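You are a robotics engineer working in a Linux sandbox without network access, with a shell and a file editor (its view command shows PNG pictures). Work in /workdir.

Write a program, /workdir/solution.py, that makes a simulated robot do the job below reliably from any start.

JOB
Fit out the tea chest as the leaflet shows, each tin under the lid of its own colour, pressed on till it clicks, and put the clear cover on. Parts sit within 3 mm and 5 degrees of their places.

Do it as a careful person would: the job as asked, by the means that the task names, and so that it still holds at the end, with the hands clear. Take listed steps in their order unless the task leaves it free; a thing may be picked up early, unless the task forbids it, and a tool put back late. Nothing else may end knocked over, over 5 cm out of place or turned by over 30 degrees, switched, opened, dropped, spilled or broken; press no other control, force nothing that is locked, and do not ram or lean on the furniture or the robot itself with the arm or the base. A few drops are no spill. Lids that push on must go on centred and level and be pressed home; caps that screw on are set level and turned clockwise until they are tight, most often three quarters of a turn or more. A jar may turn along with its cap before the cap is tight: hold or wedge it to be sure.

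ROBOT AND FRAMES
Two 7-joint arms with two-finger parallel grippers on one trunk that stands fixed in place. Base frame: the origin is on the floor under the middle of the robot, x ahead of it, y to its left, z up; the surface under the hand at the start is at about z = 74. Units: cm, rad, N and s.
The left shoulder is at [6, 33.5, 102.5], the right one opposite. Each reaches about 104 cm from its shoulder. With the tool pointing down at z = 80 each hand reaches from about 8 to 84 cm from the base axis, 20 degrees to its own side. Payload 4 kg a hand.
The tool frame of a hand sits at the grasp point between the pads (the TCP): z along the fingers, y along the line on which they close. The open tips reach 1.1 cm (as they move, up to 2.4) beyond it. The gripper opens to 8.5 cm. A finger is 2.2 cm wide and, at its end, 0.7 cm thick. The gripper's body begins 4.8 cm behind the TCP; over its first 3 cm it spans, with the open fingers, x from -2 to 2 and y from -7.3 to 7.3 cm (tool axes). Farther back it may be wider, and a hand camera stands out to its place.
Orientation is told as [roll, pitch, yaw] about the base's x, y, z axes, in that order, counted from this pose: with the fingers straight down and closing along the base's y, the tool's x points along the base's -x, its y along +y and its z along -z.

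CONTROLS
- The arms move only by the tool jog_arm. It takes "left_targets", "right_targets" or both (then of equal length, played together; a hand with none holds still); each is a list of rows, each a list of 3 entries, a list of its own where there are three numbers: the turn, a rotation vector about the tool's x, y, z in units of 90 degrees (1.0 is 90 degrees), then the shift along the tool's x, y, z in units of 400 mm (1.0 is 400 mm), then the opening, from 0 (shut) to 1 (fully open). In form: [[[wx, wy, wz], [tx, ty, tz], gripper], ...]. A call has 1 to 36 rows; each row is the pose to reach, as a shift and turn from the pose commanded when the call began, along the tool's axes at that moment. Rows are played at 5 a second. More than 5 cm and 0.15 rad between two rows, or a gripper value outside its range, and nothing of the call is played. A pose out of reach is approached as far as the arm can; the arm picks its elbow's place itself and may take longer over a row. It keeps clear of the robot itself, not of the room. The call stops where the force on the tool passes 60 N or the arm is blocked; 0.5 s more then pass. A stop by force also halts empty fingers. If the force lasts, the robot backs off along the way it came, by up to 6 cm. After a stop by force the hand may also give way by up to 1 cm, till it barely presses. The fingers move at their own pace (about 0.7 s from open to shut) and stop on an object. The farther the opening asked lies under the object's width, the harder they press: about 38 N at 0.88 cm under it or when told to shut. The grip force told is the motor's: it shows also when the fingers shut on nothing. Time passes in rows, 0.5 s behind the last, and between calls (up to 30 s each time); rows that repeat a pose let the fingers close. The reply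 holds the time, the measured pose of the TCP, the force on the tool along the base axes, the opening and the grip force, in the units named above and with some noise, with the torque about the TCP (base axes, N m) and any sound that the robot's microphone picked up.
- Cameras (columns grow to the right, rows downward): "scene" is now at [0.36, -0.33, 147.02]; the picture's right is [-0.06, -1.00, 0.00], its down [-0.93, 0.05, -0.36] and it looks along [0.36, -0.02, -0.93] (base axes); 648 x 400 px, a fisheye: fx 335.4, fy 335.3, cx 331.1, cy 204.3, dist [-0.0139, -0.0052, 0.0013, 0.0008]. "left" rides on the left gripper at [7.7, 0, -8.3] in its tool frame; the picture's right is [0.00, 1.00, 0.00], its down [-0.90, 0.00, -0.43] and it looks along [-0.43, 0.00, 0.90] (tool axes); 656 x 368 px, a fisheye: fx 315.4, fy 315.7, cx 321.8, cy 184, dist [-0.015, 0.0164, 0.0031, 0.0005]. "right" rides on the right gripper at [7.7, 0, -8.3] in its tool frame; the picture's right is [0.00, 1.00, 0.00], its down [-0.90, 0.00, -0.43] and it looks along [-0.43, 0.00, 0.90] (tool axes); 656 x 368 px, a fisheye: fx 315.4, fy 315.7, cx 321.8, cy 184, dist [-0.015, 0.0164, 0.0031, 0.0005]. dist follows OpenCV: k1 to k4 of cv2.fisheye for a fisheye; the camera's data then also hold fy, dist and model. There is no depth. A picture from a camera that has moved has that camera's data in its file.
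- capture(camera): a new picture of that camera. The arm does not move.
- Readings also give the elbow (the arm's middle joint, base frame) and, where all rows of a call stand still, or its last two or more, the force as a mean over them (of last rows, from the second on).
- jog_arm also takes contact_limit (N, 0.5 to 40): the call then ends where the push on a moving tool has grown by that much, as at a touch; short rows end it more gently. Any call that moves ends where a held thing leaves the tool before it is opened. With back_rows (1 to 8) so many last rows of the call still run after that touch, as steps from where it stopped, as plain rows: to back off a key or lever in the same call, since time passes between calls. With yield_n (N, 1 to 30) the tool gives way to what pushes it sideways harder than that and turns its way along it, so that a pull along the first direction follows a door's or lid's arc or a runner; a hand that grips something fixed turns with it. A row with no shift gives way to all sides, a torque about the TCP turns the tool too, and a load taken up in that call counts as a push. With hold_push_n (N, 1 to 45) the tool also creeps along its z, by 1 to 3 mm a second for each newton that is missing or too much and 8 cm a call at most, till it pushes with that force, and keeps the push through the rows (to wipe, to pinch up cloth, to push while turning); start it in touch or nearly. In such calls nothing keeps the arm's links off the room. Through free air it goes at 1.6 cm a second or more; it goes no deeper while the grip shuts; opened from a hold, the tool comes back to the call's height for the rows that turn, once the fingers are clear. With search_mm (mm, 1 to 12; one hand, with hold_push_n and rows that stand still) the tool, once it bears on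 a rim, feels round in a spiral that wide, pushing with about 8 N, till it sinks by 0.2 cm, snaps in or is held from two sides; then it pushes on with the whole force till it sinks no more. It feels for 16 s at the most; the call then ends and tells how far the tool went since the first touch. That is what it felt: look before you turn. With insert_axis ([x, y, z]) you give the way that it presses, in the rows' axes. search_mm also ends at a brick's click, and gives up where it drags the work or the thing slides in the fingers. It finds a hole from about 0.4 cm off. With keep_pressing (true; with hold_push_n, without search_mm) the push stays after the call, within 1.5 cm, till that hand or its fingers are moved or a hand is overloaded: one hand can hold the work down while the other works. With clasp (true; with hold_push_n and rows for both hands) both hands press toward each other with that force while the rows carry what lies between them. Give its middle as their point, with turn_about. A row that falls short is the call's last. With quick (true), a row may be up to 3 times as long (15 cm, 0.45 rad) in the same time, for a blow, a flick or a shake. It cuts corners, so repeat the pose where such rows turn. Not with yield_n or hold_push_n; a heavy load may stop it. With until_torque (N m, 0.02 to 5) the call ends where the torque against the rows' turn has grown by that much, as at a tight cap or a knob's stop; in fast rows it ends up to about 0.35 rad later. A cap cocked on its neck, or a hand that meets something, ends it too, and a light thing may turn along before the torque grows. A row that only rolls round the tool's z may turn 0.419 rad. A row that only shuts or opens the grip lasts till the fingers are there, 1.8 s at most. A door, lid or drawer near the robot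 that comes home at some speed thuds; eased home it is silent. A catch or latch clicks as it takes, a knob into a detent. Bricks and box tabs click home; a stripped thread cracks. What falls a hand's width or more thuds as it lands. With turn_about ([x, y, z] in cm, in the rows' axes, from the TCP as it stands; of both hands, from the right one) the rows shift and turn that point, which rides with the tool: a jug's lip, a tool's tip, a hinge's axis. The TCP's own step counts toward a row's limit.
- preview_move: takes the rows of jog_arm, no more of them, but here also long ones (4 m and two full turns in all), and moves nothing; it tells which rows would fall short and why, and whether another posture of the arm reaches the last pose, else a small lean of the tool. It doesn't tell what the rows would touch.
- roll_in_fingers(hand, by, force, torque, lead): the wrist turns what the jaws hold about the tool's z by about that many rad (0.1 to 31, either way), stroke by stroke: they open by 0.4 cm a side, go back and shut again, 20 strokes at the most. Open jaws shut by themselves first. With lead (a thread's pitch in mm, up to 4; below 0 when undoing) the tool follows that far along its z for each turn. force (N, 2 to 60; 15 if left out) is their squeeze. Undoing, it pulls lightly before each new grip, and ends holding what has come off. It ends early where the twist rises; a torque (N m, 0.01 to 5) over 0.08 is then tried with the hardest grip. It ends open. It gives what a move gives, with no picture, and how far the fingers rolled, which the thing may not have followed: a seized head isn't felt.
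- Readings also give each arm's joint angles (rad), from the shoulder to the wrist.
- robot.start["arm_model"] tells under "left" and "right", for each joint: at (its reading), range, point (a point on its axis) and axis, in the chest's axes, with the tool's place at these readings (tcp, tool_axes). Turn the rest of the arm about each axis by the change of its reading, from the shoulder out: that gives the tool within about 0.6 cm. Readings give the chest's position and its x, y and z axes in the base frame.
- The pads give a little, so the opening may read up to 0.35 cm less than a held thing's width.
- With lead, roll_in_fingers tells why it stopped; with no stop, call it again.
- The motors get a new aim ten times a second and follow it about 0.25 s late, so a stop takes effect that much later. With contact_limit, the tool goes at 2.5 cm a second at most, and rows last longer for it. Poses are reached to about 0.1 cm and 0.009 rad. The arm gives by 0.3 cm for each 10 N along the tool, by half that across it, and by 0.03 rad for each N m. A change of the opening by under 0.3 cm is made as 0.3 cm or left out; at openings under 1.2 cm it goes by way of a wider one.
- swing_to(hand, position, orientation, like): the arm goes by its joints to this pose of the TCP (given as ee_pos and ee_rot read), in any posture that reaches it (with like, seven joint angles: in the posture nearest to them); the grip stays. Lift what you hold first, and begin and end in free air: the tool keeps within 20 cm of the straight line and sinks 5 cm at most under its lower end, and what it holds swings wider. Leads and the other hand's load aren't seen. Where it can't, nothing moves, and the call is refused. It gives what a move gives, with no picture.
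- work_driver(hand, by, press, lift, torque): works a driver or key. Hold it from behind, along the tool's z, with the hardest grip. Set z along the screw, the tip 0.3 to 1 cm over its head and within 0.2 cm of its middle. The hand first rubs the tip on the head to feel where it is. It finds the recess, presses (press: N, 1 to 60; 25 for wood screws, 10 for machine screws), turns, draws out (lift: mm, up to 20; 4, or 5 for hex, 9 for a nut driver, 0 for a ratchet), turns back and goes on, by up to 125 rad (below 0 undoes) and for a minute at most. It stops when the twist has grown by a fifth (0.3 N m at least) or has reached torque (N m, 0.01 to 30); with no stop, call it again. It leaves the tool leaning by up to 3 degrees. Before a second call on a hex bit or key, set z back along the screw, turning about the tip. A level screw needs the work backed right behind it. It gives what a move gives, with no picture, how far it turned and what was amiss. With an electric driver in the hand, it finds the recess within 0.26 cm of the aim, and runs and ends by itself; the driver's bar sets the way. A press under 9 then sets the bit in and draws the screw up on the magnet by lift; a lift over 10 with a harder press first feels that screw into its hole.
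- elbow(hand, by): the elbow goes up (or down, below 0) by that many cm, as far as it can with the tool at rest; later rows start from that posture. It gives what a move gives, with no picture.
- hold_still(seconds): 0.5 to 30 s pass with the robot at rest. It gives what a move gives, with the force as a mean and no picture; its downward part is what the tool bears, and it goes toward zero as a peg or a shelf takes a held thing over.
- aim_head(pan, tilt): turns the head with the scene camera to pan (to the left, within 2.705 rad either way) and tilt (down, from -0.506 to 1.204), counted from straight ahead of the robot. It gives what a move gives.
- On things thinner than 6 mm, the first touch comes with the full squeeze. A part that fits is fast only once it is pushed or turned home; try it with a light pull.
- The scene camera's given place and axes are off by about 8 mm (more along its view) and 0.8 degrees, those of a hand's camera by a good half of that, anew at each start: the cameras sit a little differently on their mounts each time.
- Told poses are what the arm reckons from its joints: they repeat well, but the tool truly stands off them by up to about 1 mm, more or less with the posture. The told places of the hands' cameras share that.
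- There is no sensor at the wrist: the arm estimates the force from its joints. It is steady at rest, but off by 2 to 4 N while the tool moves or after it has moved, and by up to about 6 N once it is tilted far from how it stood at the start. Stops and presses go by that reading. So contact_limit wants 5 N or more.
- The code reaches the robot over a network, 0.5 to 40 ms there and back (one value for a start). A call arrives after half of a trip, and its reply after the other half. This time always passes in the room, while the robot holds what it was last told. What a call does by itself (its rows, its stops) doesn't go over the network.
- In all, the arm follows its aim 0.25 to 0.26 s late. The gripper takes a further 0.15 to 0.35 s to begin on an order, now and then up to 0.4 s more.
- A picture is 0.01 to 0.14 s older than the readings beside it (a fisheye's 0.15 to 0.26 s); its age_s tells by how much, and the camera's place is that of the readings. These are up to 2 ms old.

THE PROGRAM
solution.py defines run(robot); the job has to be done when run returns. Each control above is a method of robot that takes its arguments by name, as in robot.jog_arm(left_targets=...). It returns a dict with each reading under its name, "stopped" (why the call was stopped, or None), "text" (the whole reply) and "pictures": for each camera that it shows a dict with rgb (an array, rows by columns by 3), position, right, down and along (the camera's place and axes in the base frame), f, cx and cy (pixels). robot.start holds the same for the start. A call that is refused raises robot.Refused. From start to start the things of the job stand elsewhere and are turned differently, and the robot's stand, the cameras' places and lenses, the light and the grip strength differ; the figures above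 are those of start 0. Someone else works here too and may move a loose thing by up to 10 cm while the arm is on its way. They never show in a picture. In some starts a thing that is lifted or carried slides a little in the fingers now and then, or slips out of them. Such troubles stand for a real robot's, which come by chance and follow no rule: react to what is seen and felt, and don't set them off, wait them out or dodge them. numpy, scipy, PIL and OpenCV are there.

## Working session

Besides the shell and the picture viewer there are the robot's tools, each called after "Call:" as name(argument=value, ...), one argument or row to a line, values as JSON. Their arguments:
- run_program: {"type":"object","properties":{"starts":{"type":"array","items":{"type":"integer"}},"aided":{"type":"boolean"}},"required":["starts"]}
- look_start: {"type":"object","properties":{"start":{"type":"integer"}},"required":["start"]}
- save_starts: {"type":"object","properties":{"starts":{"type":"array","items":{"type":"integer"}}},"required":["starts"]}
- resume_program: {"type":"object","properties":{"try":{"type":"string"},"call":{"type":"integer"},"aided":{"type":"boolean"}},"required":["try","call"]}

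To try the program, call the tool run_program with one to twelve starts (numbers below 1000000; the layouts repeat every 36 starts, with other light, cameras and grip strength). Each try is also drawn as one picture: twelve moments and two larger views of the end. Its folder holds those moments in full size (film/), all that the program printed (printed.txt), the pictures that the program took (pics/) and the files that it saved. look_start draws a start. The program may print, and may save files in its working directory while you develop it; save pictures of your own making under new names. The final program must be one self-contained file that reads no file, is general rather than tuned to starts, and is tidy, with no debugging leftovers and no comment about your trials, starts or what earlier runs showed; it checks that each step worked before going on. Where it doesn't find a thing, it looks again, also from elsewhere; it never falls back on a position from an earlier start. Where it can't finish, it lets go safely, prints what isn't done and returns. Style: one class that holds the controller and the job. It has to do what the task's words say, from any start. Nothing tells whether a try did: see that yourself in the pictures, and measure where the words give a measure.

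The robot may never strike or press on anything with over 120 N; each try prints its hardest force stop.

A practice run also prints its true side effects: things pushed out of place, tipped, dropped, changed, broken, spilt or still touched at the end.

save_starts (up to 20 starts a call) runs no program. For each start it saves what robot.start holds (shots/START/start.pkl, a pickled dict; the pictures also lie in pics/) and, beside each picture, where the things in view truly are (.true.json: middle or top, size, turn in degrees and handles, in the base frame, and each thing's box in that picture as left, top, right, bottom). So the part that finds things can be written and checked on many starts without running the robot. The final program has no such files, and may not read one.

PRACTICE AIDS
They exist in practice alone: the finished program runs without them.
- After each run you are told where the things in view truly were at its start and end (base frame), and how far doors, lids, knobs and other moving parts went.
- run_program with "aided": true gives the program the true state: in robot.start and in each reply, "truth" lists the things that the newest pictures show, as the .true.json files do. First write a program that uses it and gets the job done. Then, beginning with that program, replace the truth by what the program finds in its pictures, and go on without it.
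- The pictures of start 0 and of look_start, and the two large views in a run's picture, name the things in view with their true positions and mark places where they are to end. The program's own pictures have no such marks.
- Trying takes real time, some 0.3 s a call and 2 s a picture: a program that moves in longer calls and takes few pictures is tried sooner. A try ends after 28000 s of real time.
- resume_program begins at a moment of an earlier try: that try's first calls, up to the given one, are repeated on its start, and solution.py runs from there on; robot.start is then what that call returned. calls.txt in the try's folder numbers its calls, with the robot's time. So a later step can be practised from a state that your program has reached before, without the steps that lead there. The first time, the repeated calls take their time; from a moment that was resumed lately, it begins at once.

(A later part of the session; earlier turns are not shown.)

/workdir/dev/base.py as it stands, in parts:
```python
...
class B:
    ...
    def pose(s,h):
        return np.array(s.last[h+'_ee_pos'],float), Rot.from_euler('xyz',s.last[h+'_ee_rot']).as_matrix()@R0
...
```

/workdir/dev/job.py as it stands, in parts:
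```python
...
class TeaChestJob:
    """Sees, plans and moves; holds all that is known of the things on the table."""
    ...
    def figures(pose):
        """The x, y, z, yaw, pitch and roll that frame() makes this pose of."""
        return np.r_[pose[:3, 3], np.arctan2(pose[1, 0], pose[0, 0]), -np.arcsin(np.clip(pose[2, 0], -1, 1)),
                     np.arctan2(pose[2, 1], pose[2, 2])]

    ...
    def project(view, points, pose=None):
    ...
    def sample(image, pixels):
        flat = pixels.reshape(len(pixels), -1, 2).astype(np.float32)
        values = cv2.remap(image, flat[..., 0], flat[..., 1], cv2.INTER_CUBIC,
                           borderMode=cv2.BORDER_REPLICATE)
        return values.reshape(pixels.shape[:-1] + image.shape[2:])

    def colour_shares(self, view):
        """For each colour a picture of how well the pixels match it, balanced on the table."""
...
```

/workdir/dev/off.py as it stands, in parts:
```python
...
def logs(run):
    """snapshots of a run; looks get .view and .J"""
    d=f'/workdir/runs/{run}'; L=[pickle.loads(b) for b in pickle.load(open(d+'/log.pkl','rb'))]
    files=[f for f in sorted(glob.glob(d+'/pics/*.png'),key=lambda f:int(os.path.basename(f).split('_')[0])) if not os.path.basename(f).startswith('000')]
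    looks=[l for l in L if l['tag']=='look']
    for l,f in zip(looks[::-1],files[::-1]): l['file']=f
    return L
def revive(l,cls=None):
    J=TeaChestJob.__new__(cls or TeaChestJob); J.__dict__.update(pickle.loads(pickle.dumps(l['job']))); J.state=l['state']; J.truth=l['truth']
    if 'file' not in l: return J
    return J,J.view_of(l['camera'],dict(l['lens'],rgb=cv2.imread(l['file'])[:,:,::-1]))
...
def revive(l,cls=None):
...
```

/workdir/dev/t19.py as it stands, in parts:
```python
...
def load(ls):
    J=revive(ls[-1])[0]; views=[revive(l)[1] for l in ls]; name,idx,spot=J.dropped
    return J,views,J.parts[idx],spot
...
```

```bash
cd /workdir; ls runs/029_start48 | head -20; tail -5 runs/029_start48/printed.txt | cut -c1-300; dev/sum.sh $(ls runs | grep ^029)
```

```text
calls.txt
film
film.png
log.pkl
log.txt
pics
printed.txt
solution.py
The tea chest is fitted out.
calls 363 cpu 49 robot time 634.9
#### 029_start48
  green tin@107 L6 .27/.04; inspect@338 L4 .14/.05/.11/.08/.15/.03/.04
#### 029_start49
   LOST short divider call 35 at (67.23 22.26 82.84 | 91.6 -0.1 179.7)
   LOST short divider call 75 at (66.96 18.50 90.40 | 90.0 0.3 179.9)
   FOUND short divider call 83 tilt 127 (73.08 21.56 77.75 | 90.9 1.2 126.8) err[-0.16 -0.24 -1.57] -1.1deg truetilt 46
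   FETCH left cost 15.2 w0.5 o1.7 g2.5 z[ 0.42 -0.01 -0.91] pass 2.2
   MISSED short divider call 86
   FOUND short divider call 94 tilt 90 (72.36 21.03 76.20 | -88.4 -0.1 -89.6) err[-0.34 -0.72 -1.29] -0.4deg truetilt 70
   FETCH left cost 12.3 w3.4 o5.8 g2.7 z[ 0.01 -0.   -1.  ] pass 0.7
   MISSED short divider call 99
   FOUND short divider call 107 tilt 1 (72.72 21.40 77.03 | 77.5 -0.2 1.4) err[-0.04 -0.12  0.13] 0.5deg
   SHOVE left cost -1.0 from [73.9  18.05 82.41] z[ 0.34 -0.06 -0.94] by [-5.    8.66]
   FOUND short divider call 119 tilt 95 (72.87 21.18 77.08 | -102.2 -0.4 94.6) err[ 0.02 -0.26 -0.15] -0.2deg truetilt 90
   FETCH left cost 9.3 w3.4 o5.8 g2.3 z[ 0.13  0.23 -0.96] pass 1.0
   FOUND short divider call 144 tilt 0 (56.75 -45.00 74.00 | -165.2 -0.0 -0.0) err[-0.15 -0.    0.  ] -0.2deg
   MISSED green tin call 200
  short@28 L5 .04; short@67 L25 PD1 .03; green tin@193 L6 .12; white tin@252 L6 .21/.10; green lid@317 L6 .19/.09; inspect@448 L4 .13/.09/.06/.08/.18/.05/.12
#### 029_start50
   MISSED green tin call 115
  green tin@108 L6 .15; blue tin@151 L6 .19/.03; green lid@232 L6 .20/.13; purple lid@324 L6 .17/.14; scoop@357 L5 .03; inspect@376 L4 .14/.13/.03/.06/.07/.13/.01
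#### 029_start51
  green lid@208 L6 .21/.09; blue lid@260 L6 .22/.05; inspect@351 L4 .11/.11/.14/.07/.15/.13/.10
#### 029_start52
  yellow lid@228 L6 .17/.04; blue lid@260 L6 .19/.04; white lid@293 L6 .22/.03; inspect@363 L4 .07/.07/.04/.06/.02/.14/.10
#### 029_start53
   MISSED white tin call 164
  white tin@157 L6 .11; green lid@221 L6 .17/.08; yellow lid@253 L6 .20/.04; purple lid@327 L6 .22/.13; scoop@359 L5 .08; inspect@378 L4 .14/.07/.05/.09/.12/.13/.08
#### 029_start54
  green tin@107 L7 .19/.05; white tin@171 L6 .07; red lid@207 L6 .18/.05; inspect@359 L4 .07/.12/.04/.14/.08/.07/.13
#### 029_start55
   LOST short divider call 51 at (68.94 42.12 87.57 | 90.2 0.1 -180.0)
   FOUND short divider call 59 tilt 2 (68.76 41.92 76.03 | -89.8 -0.5 -2.4) err[-0.06 -0.06  0.22] 0.2deg
   FETCH left cost 4.2 w0.5 o1.7 g1.0 z[-0.04 -0.01 -1.  ]
      [65] t149 put_down>travel 36  left hand out of reach, approached as far as the arm can: row 29 (row 29: joint 4 at its end (1 is at the sho
   FOUND short divider call 85 tilt 0 (31.84 -34.66 74.00 | 119.7 -0.0 0.0) err[-0.06  0.04  0.  ] -0.3deg
  short@43 L17 PD1 .07; green lid@251 L6 .27/.09; purple lid@345 L6 .20/.07; inspect@396 L4 .06/.13/.13/.16/.08/.05/.04
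#### 029_start56
   MISSED green tin call 115
  green tin@108 L8 .19/.04; white lid@290 L6 .22/.07; inspect@360 L4 .09/.06/.11/.10/.05/.05/.05
#### 029_start57
   MISSED red tin call 99
  red tin@92 L6 .06; purple tin@181 L6 .20/.08; purple lid@310 L6 .20/.02; inspect@359 L4 .08/.06/.12/.07/.04/.02/.05
```

View /workdir/runs/029_start55/film.png

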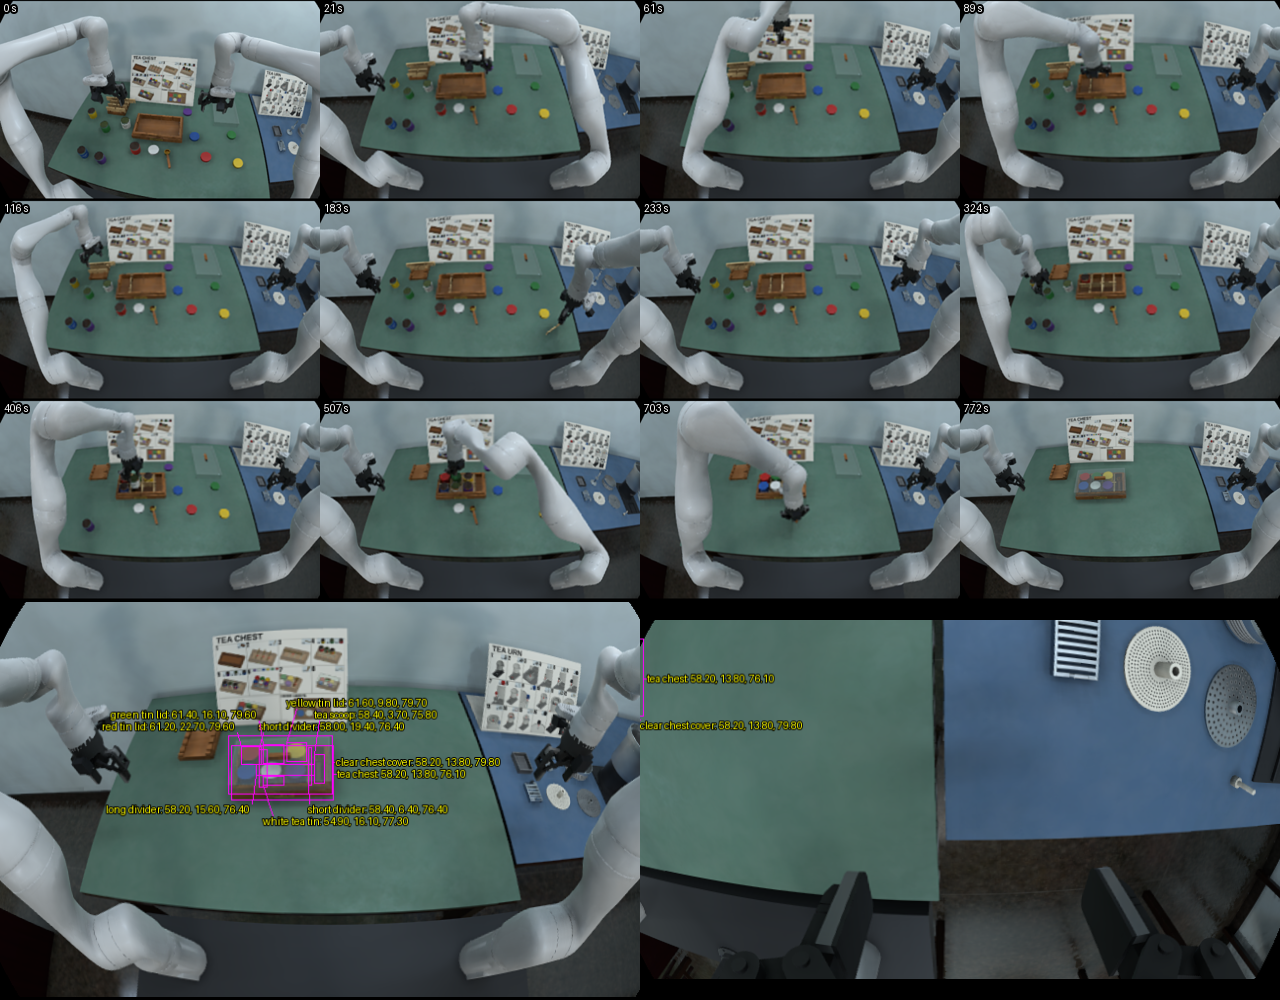

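```bash
cd /workdir; awk '/\[49\]/,/\[90\]/' runs/029_start55/log.txt | grep -v "^    fit\|^    search " | cut -c1-420; echo; awk '/=== yellow lid/,/=== blue lid/' runs/029_start55/log.txt | grep -v "^    fit\|^    search " | cut -c1-250; grep -c "heard.*snap" runs/029*/log.txt
```

```text
  [49] t101 pick>move 3  L [68.93 42.1  82.19] [0.0, -0.002, -1.567] F[0.7, 0.9, -0.5] w0.56 g0.1
  [50] t102 line_up>travel 19  L [68.95 42.11 83.66] [0.003, -0.002, -1.567] F[0.5, 0.3, 0.9] w0.0 g19.4  !! stopped in row 2 (left hand): the held thing left the tool
  [51] t102 holds>move 2  L [68.94 42.12 87.57] [0.0, -0.002, -1.567] F[0.5, -0.9, -2.0] w0.0 g19.3
LOST short divider call 51 at (68.94 42.12 87.57 | 90.2 0.1 -180.0)
  [52] t105 survey>travel 10  L [66.98 44.26 89.08] [0.007, -0.004, -0.697] F[0.6, -0.9, 0.0] w8.51 g0.1
  [53] look left (survey)
  [54] t109 survey>travel 15  L [71.06 44.15 88.93] [-0.003, -0.007, -2.236] F[0.0, -0.2, 0.6] w8.51 g0.0
  [55] look left (survey)
  [56] t112 survey>travel 15  L [70.96 40.14 88.99] [-0.004, 0.0, 2.485] F[0.6, -0.1, 0.1] w8.51 g0.0
  [57] look left (survey)
  [58] t116 survey>travel 15  L [67.   40.03 88.98] [0.0, 0.0, 0.941] F[1.3, -0.1, -0.1] w8.51 g0.0
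  [59] look left (survey)
    search_fallen short divider 0.40 (68.91 42.15 79.42 | -89.8 -0.5 177.6) err[-0.06  0.14  0.22] 0.2deg
   FOUND short divider call 59 tilt 2 (68.76 41.92 76.03 | -89.8 -0.5 -2.4) err[-0.06 -0.06  0.22] 0.2deg
   FETCH left cost 4.2 w0.5 o1.7 g1.0 z[-0.04 -0.01 -1.  ]
  [60] t134 grab>travel 21  L [68.65 41.55 86.07] [-0.012, -0.032, -2.513] F[-0.9, -1.0, 0.0] w1.68 g0.0
  [61] t137 grab>travel 9  L [69.12 41.96 85.22] [-0.04, -0.007, -1.566] F[0.8, -0.3, 0.6] w1.68 g0.1
  [62] t139 grab>move 11 {'contact_limit': 10} L [68.94 41.97 80.15] [-0.04, -0.007, -1.566] F[0.4, -0.8, 0.6] w1.68 g0.1
  [63] t141 grab>set_opening 2  L [68.95 41.96 80.14] [-0.044, -0.007, -1.565] F[2.0, 0.0, 0.6] w0.49 g22.9
  [64] t142 pick>move 3  L [68.93 41.96 82.15] [-0.045, -0.007, -1.565] F[-0.4, 0.6, 0.5] w0.49 g23.0
  [65] t149 put_down>travel 36  L [ 31.9  -34.5   85.86] [0.002, 0.007, 2.095] F[1.1, -1.0, 0.0] w0.49 g23.1  !! left hand out of reach, approached as far as the arm can: row 29 (row 29: joint 4 at its end (1 is at the shoulder); short by 0.7 cm and 0.0 rad)
  [66] t150 put_down>move 36 {'contact_limit': 12} L [ 31.99 -34.66  85.47] [0.002, 0.01, 2.093] F[-0.7, -1.1, -0.7] w0.49 g22.5  !! left hand out of reach, approached as far as the arm can: row 2 (row 2: joint 4 at its end (1 is at the shoulder); short by 0.5 cm and 0.0 rad)
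  [67] t151 release>set_opening 2  L [ 32.   -34.65  85.55] [0.002, 0.01, 2.093] F[-0.5, -0.8, -1.0] w1.49 g0.0
  [68] t152 release>move 4  L [ 31.49 -33.27  89.05] [0.002, 0.01, 2.093] F[0.3, -0.3, -0.6] w1.49 g0.0
  [69] t159 park>travel 28  L [40.94 51.   96.92] [0.002, 0.004, 3.14] F[1.3, -0.7, -0.3] w1.49 g0.0
  [70] t163 survey>travel 17  R [ 36.1  -42.42  89.84] [0.002, -0.004, -1.208] F[0.2, -1.9, 0.4] w8.51 g0.1
  [71] look right (survey)
  [72] t166 survey>travel 15  R [ 38.54 -45.    89.76] [0.0, -0.002, -2.754] F[-1.0, -0.1, 1.6] w8.51 g0.0
  [73] look right (survey)
  [74] t170 survey>travel 15  R [ 36.02 -47.6   89.72] [-0.003, -0.009, 1.981] F[-0.2, 0.8, 1.1] w8.51 g0.1
  [75] look right (survey)
  [76] t173 survey>travel 15  R [ 33.48 -45.07  89.8 ] [0.002, 0.005, 0.424] F[-0.6, -0.3, 0.4] w8.51 g0.1
  [77] look right (survey)
    search_fallen short divider 0.67 (31.88 -34.76 77.46 | -59.8 -0.3 180.0) err[-0.02 -0.07  0.06] 0.2deg
  [78] t183 survey>travel 7  R [ 30.97 -34.17  90.  ] [-0.003, 0.15, 0.74] F[-1.1, 0.1, 1.5] w8.51 g0.1
  [79] look right (survey)
  [80] t186 survey>travel 16  R [ 33.02 -37.21  89.86] [-0.002, 0.005, 2.297] F[-1.3, 0.0, 0.3] w8.51 g0.0
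  [81] look right (survey)
  [82] t190 survey>travel 16  R [ 34.38 -34.08  89.85] [-0.002, -0.002, -2.44] F[-1.8, -0.1, 0.7] w8.51 g0.2
  [83] look right (survey)
  [84] t194 survey>travel 16  R [ 32.55 -33.95  90.01] [-0.002, 0.152, -0.892] F[-0.2, 0.5, 0.2] w8.51 g0.0
  [85] look right (survey)
    search_fallen short divider 0.64 (31.87 -34.66 77.50 | 119.7 -0.6 -179.2) err[-0.06  0.04  0.1 ] -0.3deg
   FOUND short divider call 85 tilt 0 (31.84 -34.66 74.00 | 119.7 -0.0 0.0) err[-0.06  0.04  0.  ] -0.3deg
    plan short divider right cost 1.6 pick (31.91 -34.62 78.37 | -60.3 -0.0 -1.7)
  [86] t203 approach>travel 6  R [ 33.93 -36.15  88.63] [0.005, 0.299, -1.049] F[0.2, 0.5, 0.2] w8.51 g0.0
  [87] look right (approach)
    plan short divider right cost 1.6 pick (31.92 -34.60 78.37 | -59.5 -0.0 -1.7)
  [88] t206 grab>travel 7  R [ 31.8  -34.66  81.07] [-0.033, -0.002, -1.039] F[-1.7, 0.6, 1.8] w1.91 g0.0
  [89] t207 grab>move 6 {'contact_limit': 10} R [ 31.98 -34.6   78.36] [-0.033, 0.0, -1.039] F[-0.3, 0.6, 1.7] w1.91 g0.0
  [90] t209 grab>set_opening 2  R [ 31.98 -34.6   78.37] [-0.033, 0.0, -1.039] F[-0.3, 0.6, 2.0] w0.53 g22.9

=== yellow lid (call 284)
    plan yellow lid right cost 0.4 pick (40.37 -30.20 76.26 | -166.5 -0.0 0.0)
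  [285] t531 approach>travel 18  R [ 40.34 -30.17  82.76] [0.005, 0.005, -2.906] F[-0.7, 0.7, 1.6] w8.51 g0.0
  [286] look right (approach)
    plan yellow lid right cost 0.4 pick (40.29 -30.28 76.26 | -171.7 -0.0 0.0)
  [287] t534 grab>travel 7  R [ 40.22 -30.22  78.07] [-0.004, -0.006, -2.998] F[-1.0, -1.3, 1.3] w7.13 g0.1
  [288] t535 grab>move 4 {'contact_limit': 10} R [ 40.33 -30.29  76.22] [-0.002, 0.0, -2.999] F[-1.6, 0.8, 2.0] w7.13 g0.1
  [289] t537 grab>set_opening 2  R [ 40.33 -30.3   76.32] [-0.002, 0.0, -2.999] F[-1.5, 0.2, 1.5] w5.51 g23.7
  [290] t538 pick>move 3  R [ 40.35 -30.32  78.3 ] [-0.002, 0.0, -2.999] F[-1.1, -1.3, 0.3] w5.51 g23.3
  [291] t542 line_up>travel 20  R [59.31  7.63 85.7 ] [0.0, 0.003, -2.325] F[-1.3, -0.8, 0.0] w5.51 g23.2
  [292] look right (line_up)
    grip yellow lid True change (0.00 0.00 0.00 | 0.0 -0.0 0.0)
  [293] t544 lower>move 5  R [61.7   9.78 82.87] [0.002, 0.012, -2.325] F[-1.5, 0.2, 0.6] w5.51 g23.2
  [294] t545 place>lower 5 {'contact_limit': 8} R [61.63  9.81 81.31] [0.002, 0.012, -2.325] F[-2.5, -1.9, 5.7] w5.51 g23.4
  [295] t547 release>set_opening 2  R [61.62  9.8  81.31] [0.002, 0.01, -2.325] F[-1.8, -0.7, 1.0] w6.57 g0.0
  [296] t548 release>move 3  R [61.61  9.84 84.53] [0.002, 0.012, -2.325] F[-1.4, -1.1, -0.8] w6.57 g0.1
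  [297] t550 press>set_opening 2  R [61.58  9.78 84.46] [0.002, 0.01, -2.325] F[-0.6, -0.8, 0.3] w0.0 g19.7
  [298] t551 press>move 3  R [61.69  9.76 82.93] [0.002, 0.01, -2.325] F[-0.2, -0.6, 1.8] w0.0 g19.9
  [299] t557 press>move 35 {'contact_limit': 38} R [61.64  9.8  82.71] [0.007, 0.031, -2.323] F[-1.8, -0.2, 3.9] w0.0 g15.1  !! heard: snap | stopped in row 26 (right hand): touch
  [300] t558 press>move 4  R [61.67  9.75 86.42] [0.002, 0.012, -2.323] F[-1.2, -0.8, 0.9] w0.0 g19.9
  [301] t560 look_at>travel 6  R [56.9  10.54 89.39] [0.002, 0.3, -2.325] F[-1.1, -1.7, 0.5] w8.51 g0.0
  [302] look right (look_at)
  [303] t562 look_at>travel 6  R [64.24  3.81 89.3 ] [0.0, 0.3, -2.325] F[-0.9, 0.3, 1.0] w8.51 g0.1
  [304] look right (look_at)
    offset yellow lid 0.15,+0.22 (4.06 3.36 4.85 | -45.0 -0.0 0.0)
=== blue lid (call 304)
runs/029_start48/log.txt:6
runs/029_start49/log.txt:6
runs/029_start50/log.txt:6
runs/029_start51/log.txt:6
runs/029_start52/log.txt:6
runs/029_start53/log.txt:6
runs/029_start54/log.txt:6
runs/029_start55/log.txt:6
runs/029_start56/log.txt:6
runs/029_start57/log.txt:6
```

```bash
cd /workdir; grep -h "offset .* lid" runs/029*/log.txt | sed -E 's/.*lid [0-9.]+,([+-][0-9.]+).*/\1/' | sort -g | awk '{a[NR]=$1} END{print NR, a[1], a[int(NR*.1)], a[int(NR*.5)], a[int(NR*.9)], a[NR-2], a[NR-1], a[NR]}'; grep "offset yellow lid" runs/029_start55/log.txt; python3 - <<'P'
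import pickle
L=[pickle.loads(b) for b in pickle.load(open('/workdir/runs/029_start55/log.pkl','rb'))]
for d in L:
    if d['n'] in (302,304) or d['n']>400:
        print(d['n'],[ (t['name'],t['centre'],t['tilt'],t['foot_top_z']) for t in d['truth'] if 'lid' in t['name'] or t['name']=='yellow tea tin'])
P
grep -h "press>move 3[0-9]" runs/029*/log.txt | sed -E 's/.*\] t[0-9]+ //' | cut -c1-170 | awk 'NR%4==0'
```

```text
136 -0.02 +0.01 +0.05 +0.08 +0.15 +0.18 +0.22
    offset yellow lid 0.15,+0.22 (4.06 3.36 4.85 | -45.0 -0.0 0.0)
    offset yellow lid 0.13,+0.15 (4.10 3.37 4.85 | -45.0 -0.0 0.0)
302 [('yellow tea tin', [61.7, 9.8, 77.3], 0, [74.7, 79.9]), ('red tin lid', [61.2, 22.7, 79.6], 0, [78.9, 80.2]), ('green tin lid', [61.4, 16.1, 79.6], 0, [78.9, 80.2]), ('yellow tin lid', [61.6, 9.8, 79.7], 0, [79.0, 80.3])]
304 [('yellow tea tin', [61.7, 9.8, 77.3], 0, [74.7, 79.9]), ('red tin lid', [61.2, 22.7, 79.6], 0, [78.9, 80.2]), ('green tin lid', [61.4, 16.1, 79.6], 0, [78.9, 80.2]), ('yellow tin lid', [61.6, 9.8, 79.7], 0, [79.0, 80.3])]
304 [('yellow tea tin', [61.7, 9.8, 77.3], 0, [74.7, 79.9]), ('red tin lid', [61.2, 22.7, 79.6], 0, [78.9, 80.2]), ('green tin lid', [61.4, 16.1, 79.6], 0, [78.9, 80.2]), ('yellow tin lid', [61.6, 9.8, 79.7], 0, [79.0, 80.3])]
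402 [('yellow tea tin', [61.7, 9.8, 77.3], 0, [74.7, 79.9]), ('red tin lid', [61.2, 22.7, 79.6], 0, [78.9, 80.2]), ('green tin lid', [61.4, 16.1, 79.6], 0, [78.9, 80.2]), ('yellow tin lid', [61.6, 9.8, 79.7], 0, [79.0, 80.3])]
404 [('yellow tea tin', [61.7, 9.8, 77.3], 0, [74.7, 79.9]), ('red tin lid', [61.2, 22.7, 79.6], 0, [78.9, 80.2]), ('green tin lid', [61.4, 16.1, 79.6], 0, [78.9, 80.2]), ('yellow tin lid', [61.6, 9.8, 79.7], 0, [79.0, 80.3])]
404 [('yellow tea tin', [61.7, 9.8, 77.3], 0, [74.7, 79.9]), ('red tin lid', [61.2, 22.7, 79.6], 0, [78.9, 80.2]), ('green tin lid', [61.4, 16.1, 79.6], 0, [78.9, 80.2]), ('yellow tin lid', [61.6, 9.8, 79.7], 0, [79.0, 80.3])]
407 [('yellow tea tin', [61.7, 9.8, 77.3], 0, [74.7, 79.9]), ('red tin lid', [61.2, 22.7, 79.6], 0, [78.9, 80.2]), ('green tin lid', [61.4, 16.1, 79.6], 0, [78.9, 80.2]), ('yellow tin lid', [61.6, 9.8, 79.7], 0, [79.0, 80.3])]
413 [('yellow tea tin', [61.7, 9.8, 77.3], 0, [74.7, 79.9]), ('red tin lid', [61.2, 22.7, 79.6], 0, [78.9, 80.2]), ('green tin lid', [61.4, 16.1, 79.6], 0, [78.9, 80.2]), ('yellow tin lid', [61.6, 9.8, 79.7], 0, [79.0, 80.3])]
419 [('yellow tea tin', [61.7, 9.8, 77.3], 0, [74.7, 79.9]), ('red tin lid', [61.2, 22.7, 79.6], 0, [78.9, 80.2]), ('green tin lid', [61.4, 16.1, 79.6], 0, [78.9, 80.2]), ('yellow tin lid', [61.6, 9.8, 79.7], 0, [79.0, 80.3])]
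421 [('yellow tea tin', [61.7, 9.8, 77.3], 0, [74.7, 79.9]), ('red tin lid', [61.2, 22.7, 79.6], 0, [78.9, 80.2]), ('green tin lid', [61.4, 16.1, 79.6], 0, [78.9, 80.2]), ('yellow tin lid', [61.6, 9.8, 79.7], 0, [79.0, 80.3])]
press>move 35 {'contact_limit': 38} R [52.17 12.23 82.6 ] [0.002, 0.002, -2.264] F[0.8, -3.1, 3.6] w0.0 g27.3  !! heard: snap | stopped in row 23 (right hand): touch
press>move 35 {'contact_limit': 38} R [53.13 -1.2  82.56] [-0.002, 0.01, -2.466] F[-1.6, 1.9, 3.9] w0.0 g30.7  !! heard: snap | stopped in row 21 (right hand): touch
press>move 35 {'contact_limit': 38} R [47.34  5.88 82.59] [0.0, -0.005, -2.464] F[-1.4, 2.3, 5.0] w0.0 g30.2  !! heard: snap | stopped in row 20 (right hand): touch
press>move 35 {'contact_limit': 38} R [53.57  1.44 82.55] [0.004, 0.002, -2.358] F[-3.7, 0.4, 2.4] w0.0 g27.2  !! heard: snap | stopped in row 21 (right hand): touch
press>move 35 {'contact_limit': 38} R [60.49  2.94 82.61] [0.007, 0.009, -2.356] F[-2.1, -0.1, 3.9] w0.0 g31.7  !! heard: snap | stopped in row 25 (right hand): touch
press>move 35 {'contact_limit': 38} R [53.93 -3.59 82.56] [0.005, 0.005, -2.36] F[-0.9, -1.2, 4.1] w0.0 g32.4  !! heard: snap | stopped in row 21 (right hand): touch
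press>move 35 {'contact_limit': 38} L [56.21 10.7  82.6 ] [-0.003, 0.003, 2.327] F[-1.0, 3.3, 5.9] w0.0 g15.9  !! heard: snap | stopped in row 21 (left hand): touch
press>move 35 {'contact_limit': 38} R [60.36 -5.27 82.58] [0.005, 0.004, -2.304] F[-0.6, -0.1, 4.3] w0.0 g21.9  !! heard: snap | stopped in row 23 (right hand): touch
press>move 35 {'contact_limit': 38} R [ 54.26 -12.11  82.56] [0.002, 0.005, -2.299] F[-1.8, -3.9, 3.4] w0.0 g22.0  !! heard: snap | stopped in row 21 (right hand): touch
press>move 35 {'contact_limit': 38} L [54.13 10.69 82.61] [-0.002, 0.002, 2.353] F[-1.4, 2.0, 4.3] w0.0 g28.2  !! heard: snap | stopped in row 20 (left hand): touch
press>move 35 {'contact_limit': 38} R [61.68 16.63 82.72] [0.0, 0.208, -2.319] F[-0.9, -1.6, 3.1] w0.0 g15.2  !! heard: snap | stopped in row 29 (right hand): touch
press>move 35 {'contact_limit': 38} R [55.24  9.38 82.66] [0.014, -0.096, -0.753] F[-2.6, -1.9, 3.9] w0.0 g15.4  !! heard: snap | stopped in row 24 (right hand): touch
press>move 35 {'contact_limit': 38} R [41.47  6.01 82.59] [-0.004, 0.011, -2.402] F[-0.4, 2.7, 3.6] w0.0 g21.7  !! heard: snap | stopped in row 20 (right hand): touch
press>move 35 {'contact_limit': 38} R [39.39 11.28 82.58] [0.0, 0.004, -2.592] F[-2.7, -2.0, 4.6] w0.0 g32.2  !! heard: snap | stopped in row 21 (right hand): touch
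press>move 35 {'contact_limit': 38} R [47.23 16.06 82.7 ] [-0.007, 0.007, -2.593] F[-0.8, -0.2, 3.6] w0.0 g31.6  !! stopped in row 22 (right hand): touch
```

```bash
cd /workdir; grep -B6 -A3 "press>move 3[0-9].*!! stopped" runs/029*/log.txt runs/025*/log.txt runs/024*/log.txt| grep -v "fit \|search " | cut -c1-230 | head -70; grep -c "heard.*snap" runs/02[345]*/log.txt | tr '\n' ' '
```

```text
runs/029_start57/log.txt-  [319] t555 lower>move 5  R [47.28 16.2  82.8 ] [0.005, -0.002, -2.593] F[-0.2, 0.2, 0.8] w5.51 g36.6
runs/029_start57/log.txt-  [320] t557 place>lower 5 {'contact_limit': 8} R [47.36 16.19 81.24] [-0.002, 0.003, -2.594] F[-0.8, -2.2, 6.3] w5.51 g36.9
runs/029_start57/log.txt-  [321] t558 release>set_opening 2  R [47.35 16.18 81.25] [-0.002, 0.003, -2.594] F[0.5, -1.0, 0.4] w6.53 g0.1  !! heard: snap
runs/029_start57/log.txt-  [322] t560 release>move 3  R [47.35 16.2  84.35] [-0.002, 0.003, -2.594] F[-0.6, 0.4, 1.0] w6.53 g0.0
runs/029_start57/log.txt-  [323] t561 press>set_opening 2  R [47.35 16.21 84.34] [-0.002, 0.003, -2.594] F[-0.5, 0.4, 1.1] w0.0 g31.6
runs/029_start57/log.txt-  [324] t562 press>move 3  R [47.29 16.14 83.  ] [-0.002, 0.003, -2.594] F[-0.2, -1.7, 0.5] w0.0 g32.0
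runs/029_start57/log.txt:  [325] t568 press>move 35 {'contact_limit': 38} R [47.23 16.06 82.7 ] [-0.007, 0.007, -2.593] F[-0.8, -0.2, 3.6] w0.0 g31.6  !! stopped in row 22 (right hand): touch
runs/029_start57/log.txt-  [326] t569 press>move 4  R [47.2  16.14 86.48] [0.002, 0.002, -2.593] F[-0.8, 0.3, 1.5] w0.0 g31.9
runs/029_start57/log.txt-  [327] t570 look_at>travel 6  R [43.09 19.43 88.46] [0.002, 0.297, -2.591] F[0.4, -0.3, 1.0] w8.53 g0.1
runs/029_start57/log.txt-  [328] look right (look_at)
--
runs/024_start13/log.txt-  [349] t614 lower>move 5  L [53.79  5.33 82.78] [0.003, 0.01, 2.257] F[-1.2, -1.0, 1.8] w5.51 g28.6
runs/024_start13/log.txt-  [350] t616 place>lower 5 {'contact_limit': 8} L [53.77  5.28 81.27] [-0.002, 0.002, 2.248] F[-0.1, -1.0, 4.7] w5.51 g29.0  !! stopped in row 5 (left hand): touch
runs/024_start13/log.txt-  [351] t617 release>set_opening 2  L [53.77  5.28 81.27] [-0.002, 0.002, 2.248] F[0.1, -1.2, 3.8] w6.53 g0.2  !! heard: snap
runs/024_start13/log.txt-  [352] t618 release>move 3  L [53.63  5.36 84.78] [-0.002, 0.004, 2.248] F[0.4, 0.2, 0.6] w6.55 g0.1
runs/024_start13/log.txt-  [353] t620 press>set_opening 2  L [53.7   5.34 84.8 ] [-0.002, 0.004, 2.248] F[-1.1, -1.1, 0.5] w0.0 g26.3
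runs/024_start13/log.txt-  [354] t621 press>move 3  L [53.72  5.33 82.95] [-0.002, 0.004, 2.248] F[0.6, -0.8, 3.1] w0.0 g25.7
runs/024_start13/log.txt:  [355] t626 press>move 35 {'contact_limit': 38} L [53.67  5.4  82.68] [-0.005, 0.009, 2.248] F[-2.5, 0.7, 4.9] w0.0 g22.0  !! stopped in row 20 (left hand): touch
runs/024_start13/log.txt-  [356] t627 press>move 4  L [53.72  5.37 86.5 ] [0.002, 0.004, 2.246] F[-0.6, -0.8, -1.4] w0.0 g25.5
runs/024_start13/log.txt-  [357] t629 look_at>travel 6  L [56.35  9.96 89.92] [-0.002, 0.295, 2.246] F[-0.5, 0.1, 0.1] w8.53 g0.0
runs/024_start13/log.txt-  [358] look left (look_at)
runs/023_start36/log.txt:6 runs/023_start39/log.txt:6 runs/023_start42/log.txt:6 runs/023_start43/log.txt:6 runs/023_start44/log.txt:0 runs/023_start45/log.txt:6 runs/023_start46/log.txt:6 runs/023_start47/log.txt:6 runs/024_start12/log.txt:6 runs/024_start13/log.txt:6 runs/024_start14/log.txt:6 runs/024_start37/log.txt:6 runs/024_start38/log.txt:6 runs/024_start40/log.txt:6 runs/024_start41/log.txt:0 runs/024_start44/log.txt:6 runs/025_start15/log.txt:6 runs/025_start16/log.txt:6 runs/025_start17/log.txt:6 runs/025_start18/log.txt:6 runs/025_start19/log.txt:6 runs/025_start20/log.txt:6 runs/025_start21/log.txt:6 runs/025_start22/log.txt:6 runs/025_start23/log.txt:6 runs/025_start41/log.txt:0 
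```

```bash
cd /workdir; cat dev/off.py; cat > dev/t35.py <<'P'
import sys; sys.path.insert(0,'/workdir/dev')
from off import *
import glob,pickle,os
seen={}
for r in sorted(glob.glob('/workdir/runs/02[3459]_*')):
    n=int(r.split('start')[1])%36
    L=[pickle.loads(b) for b in pickle.load(open(r+'/log.pkl','rb'))]
    d=[d for d in L if d['tag']=='install'][0]
    j=d['job']
    P=np.array([p.pose[:2,3] for p in j['parts']])
    f=TeaChestJob.figures(j['leaflet'].pose)
    seen[n]=(os.path.basename(r),f[:2].round(1),round(np.degrees(f[3]),1),P.min(0).round(),P.max(0).round(),j['chest'].pose[:2,3].round(), j['rack'].pose[:2,3].round())
for n in sorted(seen): print(n,*seen[n])
P
python3 dev/t35.py
```

```text
import sys,pickle,json,glob,time; sys.path.insert(0,'/workdir/dev')
import numpy as np, cv2
from types import SimpleNamespace as NS
import job; from job import *
np.set_printoptions(precision=2,suppress=True,linewidth=170)
def start(i): return TeaChestJob(NS(start=pickle.load(open(f'/workdir/shots/{i}/start.pkl','rb'))))
def draw(J,view,kind,pose,im=None,s=2,col=None):
    if im is None: im=cv2.resize((255*(view.rgb[:,:,::-1]/255.)**0.75).astype(np.uint8),None,fx=s,fy=s,interpolation=cv2.INTER_CUBIC)
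    if kind is None: return im
    e=J.outline(kind,J.apply(inv(pose),view.pose[:3,3]))
    for u,k in zip(J.project(view,J.apply(pose,e[:,:3])),e[:,9]):
        cv2.circle(im,tuple(int(round(x*16)) for x in (u+0.5)*s-0.5),12,col or [(255,0,255),(255,255,0),(0,255,255),(0,255,0),(0,0,255)][int(k)],-1,cv2.LINE_AA,4)
    return im
import os
def logs(run):
    """snapshots of a run; looks get .view and .J"""
    d=f'/workdir/runs/{run}'; L=[pickle.loads(b) for b in pickle.load(open(d+'/log.pkl','rb'))]
    files=[f for f in sorted(glob.glob(d+'/pics/*.png'),key=lambda f:int(os.path.basename(f).split('_')[0])) if not os.path.basename(f).startswith('000')]
    looks=[l for l in L if l['tag']=='look']
    for l,f in zip(looks[::-1],files[::-1]): l['file']=f
    return L
def revive(l,cls=None):
    J=TeaChestJob.__new__(cls or TeaChestJob); J.__dict__.update(pickle.loads(pickle.dumps(l['job']))); J.state=l['state']; J.truth=l['truth']
    if 'file' not in l: return J
    return J,J.view_of(l['camera'],dict(l['lens'],rgb=cv2.imread(l['file'])[:,:,::-1]))
def at(run,n): return revive([l for l in logs(run) if l['tag']=='look' and l['n']==n][0])

def truth_of(J,th,pose):
    n={"chest":"tea chest","scoop":"tea scoop","cover":"clear chest cover","tin":f"{th.colour} tea tin","lid":f"{th.colour} tin lid","long":"long divider","short":"short divider"}.get(th.kind)
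    c=[t for t in J.truth or [] if t['name']==n]
    if not c: return None
    mid=J.apply(pose,(0,0,max(s[6] for s in SOLIDS[th.kind])/2)); t=min(c,key=lambda t:norm(mid-t['centre']))
    return (mid-t['centre'])@pose[:3,:3], t
_revive=revive
def revive(l,cls=None):
    r=_revive(l,cls); J=r[0] if isinstance(r,tuple) else r
    J.__dict__.setdefault('searches',0)
    for p in J.parts+[J.chest,J.rack,J.leaflet]:
        p.__dict__.setdefault('doubt',None); p.__dict__.setdefault('fast',False); p.__dict__.setdefault('missed',[])
        if not hasattr(p,'stage'): p.stage='done' if p.done else 'ready'; p.racked=p.kind in HALF_LENGTH and p.grasp is None
    return r

0 023_start36 [79.1  4.2] -91.9 [ 27. -48.] [77. 52.] [51.  2.] [63. 26.]
1 024_start37 [84.2  0.6] -91.3 [ 38. -46.] [84. 38.] [45. -7.] [78. 27.]
2 024_start38 [78.7  5.1] -90.0 [ 29. -42.] [76. 38.] [57.  2.] [62. 33.]
3 023_start39 [78.8  4. ] -91.3 [ 29. -35.] [74. 53.] [58.  3.] [69. 33.]
4 024_start40 [84.8 -2.7] -90.6 [ 40. -49.] [85. 47.] [62. -3.] [75. 22.]
5 025_start41 [78.6  5.5] -90.0 [ 42. -47.] [87. 53.] [58.  2.] [72. 33.]
6 023_start42 [78.6  5.5] -90.6 [ 29. -48.] [82. 42.] [57.  2.] [70. 24.]
7 023_start43 [78.5 11.4] -91.3 [ 35. -42.] [86. 49.] [49.  3.] [66. 32.]
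8 024_start44 [79.4  4.2] -92.6 [ 33. -41.] [81. 49.] [57.  2.] [65. 32.]
9 023_start45 [83.8  5.1] -90.0 [ 42. -41.] [87. 52.] [62.  0.] [77. 32.]
10 023_start46 [84.  -0.3] -90.0 [ 39. -50.] [86. 37.] [41. -3.] [78. 26.]
11 023_start47 [79.9 -2.4] -89.4 [ 34. -55.] [76. 40.] [ 44. -12.] [58. 19.]
12 029_start48 [78.6  2.5] -90.6 [ 31. -35.] [77. 52.] [56.  4.] [71. 33.]
13 029_start49 [79.7  3.5] -91.3 [ 33. -38.] [80. 49.] [51.  2.] [73. 22.]
14 029_start50 [78.6 -5.6] -90.0 [ 25. -52.] [81. 38.] [45. -2.] [68. 21.]
15 029_start51 [79.6  6.8] -89.3 [ 36. -44.] [81. 51.] [57.  0.] [72. 33.]
16 029_start52 [79.1  8.3] -93.6 [ 27. -45.] [77. 52.] [59.  2.] [68. 37.]
17 029_start53 [79.3 -7.3] -91.3 [ 35. -45.] [75. 43.] [57. -8.] [70. 23.]
18 029_start54 [79.5  4. ] -90.0 [ 30. -47.] [74. 42.] [57.  2.] [65. 34.]
19 029_start55 [78.6 15.4] -90.0 [ 34. -32.] [80. 56.] [58. 14.] [72. 41.]
20 029_start56 [79.3  9.1] -90.0 [ 33. -36.] [78. 50.] [50.  9.] [69. 35.]
21 029_start57 [78.9 16.9] -92.9 [ 34. -35.] [85. 63.] [43. 13.] [70. 47.]
22 025_start22 [78.4  9.8] -88.7 [ 30. -37.] [84. 59.] [57.  7.] [70. 39.]
23 025_start23 [79.4  6.3] -90.6 [ 39. -40.] [84. 48.] [57.  2.] [61. 36.]
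```

```bash
cd /workdir; cat > dev/t36.py <<'P'
import sys; sys.path.insert(0,'/workdir/dev')
from off import *
import glob,pickle,os
seen={}
for r in sorted(glob.glob('/workdir/runs/02[3459]_*')): seen[int(r.split('start')[1])%36]=os.path.basename(r)
ims=[]
for n in sorted(seen):
    L=logs(seen[n]); l=[l for l in L if l['tag']=='look'][0]; J,v=revive(l)
    lf=J.figures([d for d in L if d['tag']=='install'][0]['job']['leaflet'].pose)
    xs,ys=np.arange(10,120,0.5),np.arange(-95,95,0.5)
    P=np.stack([*np.meshgrid(xs,ys,indexing='ij'),np.full((len(xs),len(ys)),74.0)],-1)
    px=J.project(v,P); im=J.sample(v.rgb,px); t=J.sample(J.colour_shares(v)['table'],px)
    c=t[(xs>28)&(xs<40)].mean(0)>0.5; r=t[:,np.abs(ys-lf[1])<40].mean(1)>0.4
    print(n,'leaflet',lf[:2].round(1),'y',ys[c].min(),ys[c].max(),'rel',round(ys[c].min()-lf[1],1),round(ys[c].max()-lf[1],1),'x',xs[r].min(),round(xs[r].min()-lf[0],1))
    ims.append(im[::-1,::-1,::-1].clip(0,255).astype(np.uint8))
cv2.imwrite('/tmp/a.png',np.vstack([np.hstack(ims[i:i+4]) for i in range(0,24,4)]))
P
python3 dev/t36.py
```

```text
0 leaflet [79.1  4.2] y -57.0 60.5 rel -61.2 56.3 x 18.0 -61.1
1 leaflet [84.2  0.6] y -62.5 56.0 rel -63.1 55.4 x 25.5 -58.7
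2 leaflet [78.7  5.1] y -58.0 60.0 rel -63.1 54.9 x 17.5 -61.2
3 leaflet [78.8  4. ] y -56.5 63.0 rel -60.5 59.0 x 19.5 -59.3
4 leaflet [84.8 -2.7] y -63.5 56.5 rel -60.8 59.2 x 24.0 -60.8
5 leaflet [78.6  5.5] y -58.5 63.0 rel -64.0 57.5 x 19.5 -59.1
6 leaflet [78.6  5.5] y -59.5 59.5 rel -65.0 54.0 x 19.0 -59.6
7 leaflet [78.5 11.4] y -54.5 65.0 rel -65.9 53.6 x 18.5 -60.0
8 leaflet [79.4  4.2] y -57.0 62.0 rel -61.2 57.8 x 18.5 -60.9
9 leaflet [83.8  5.1] y -57.0 63.0 rel -62.1 57.9 x 24.5 -59.3
10 leaflet [84.  -0.3] y -65.5 58.0 rel -65.2 58.3 x 24.5 -59.5
11 leaflet [79.9 -2.4] y -65.5 51.0 rel -63.0 53.4 x 18.5 -61.4
12 leaflet [78.6  2.5] y -57.0 64.0 rel -59.5 61.5 x 18.0 -60.6
13 leaflet [79.7  3.5] y -57.0 61.0 rel -60.5 57.5 x 20.5 -59.2
14 leaflet [78.6 -5.6] y -68.0 51.0 rel -62.4 56.6 x 17.5 -61.1
15 leaflet [79.6  6.8] y -58.5 63.0 rel -65.3 56.2 x 19.5 -60.1
16 leaflet [79.1  8.3] y -57.0 62.0 rel -65.3 53.7 x 19.0 -60.1
17 leaflet [79.3 -7.3] y -65.0 53.5 rel -57.7 60.8 x 19.0 -60.3
18 leaflet [79.5  4. ] y -57.5 62.5 rel -61.5 58.5 x 19.5 -60.0
19 leaflet [78.6 15.4] y -50.0 71.0 rel -65.4 55.6 x 20.0 -58.6
20 leaflet [79.3  9.1] y -53.5 65.0 rel -62.6 55.9 x 20.0 -59.3
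21 leaflet [78.9 16.9] y -48.0 72.5 rel -64.9 55.6 x 18.5 -60.4
22 leaflet [78.4  9.8] y -51.5 69.0 rel -61.3 59.2 x 19.0 -59.4
23 leaflet [79.4  6.3] y -57.0 62.0 rel -63.3 55.7 x 19.0 -60.4
```

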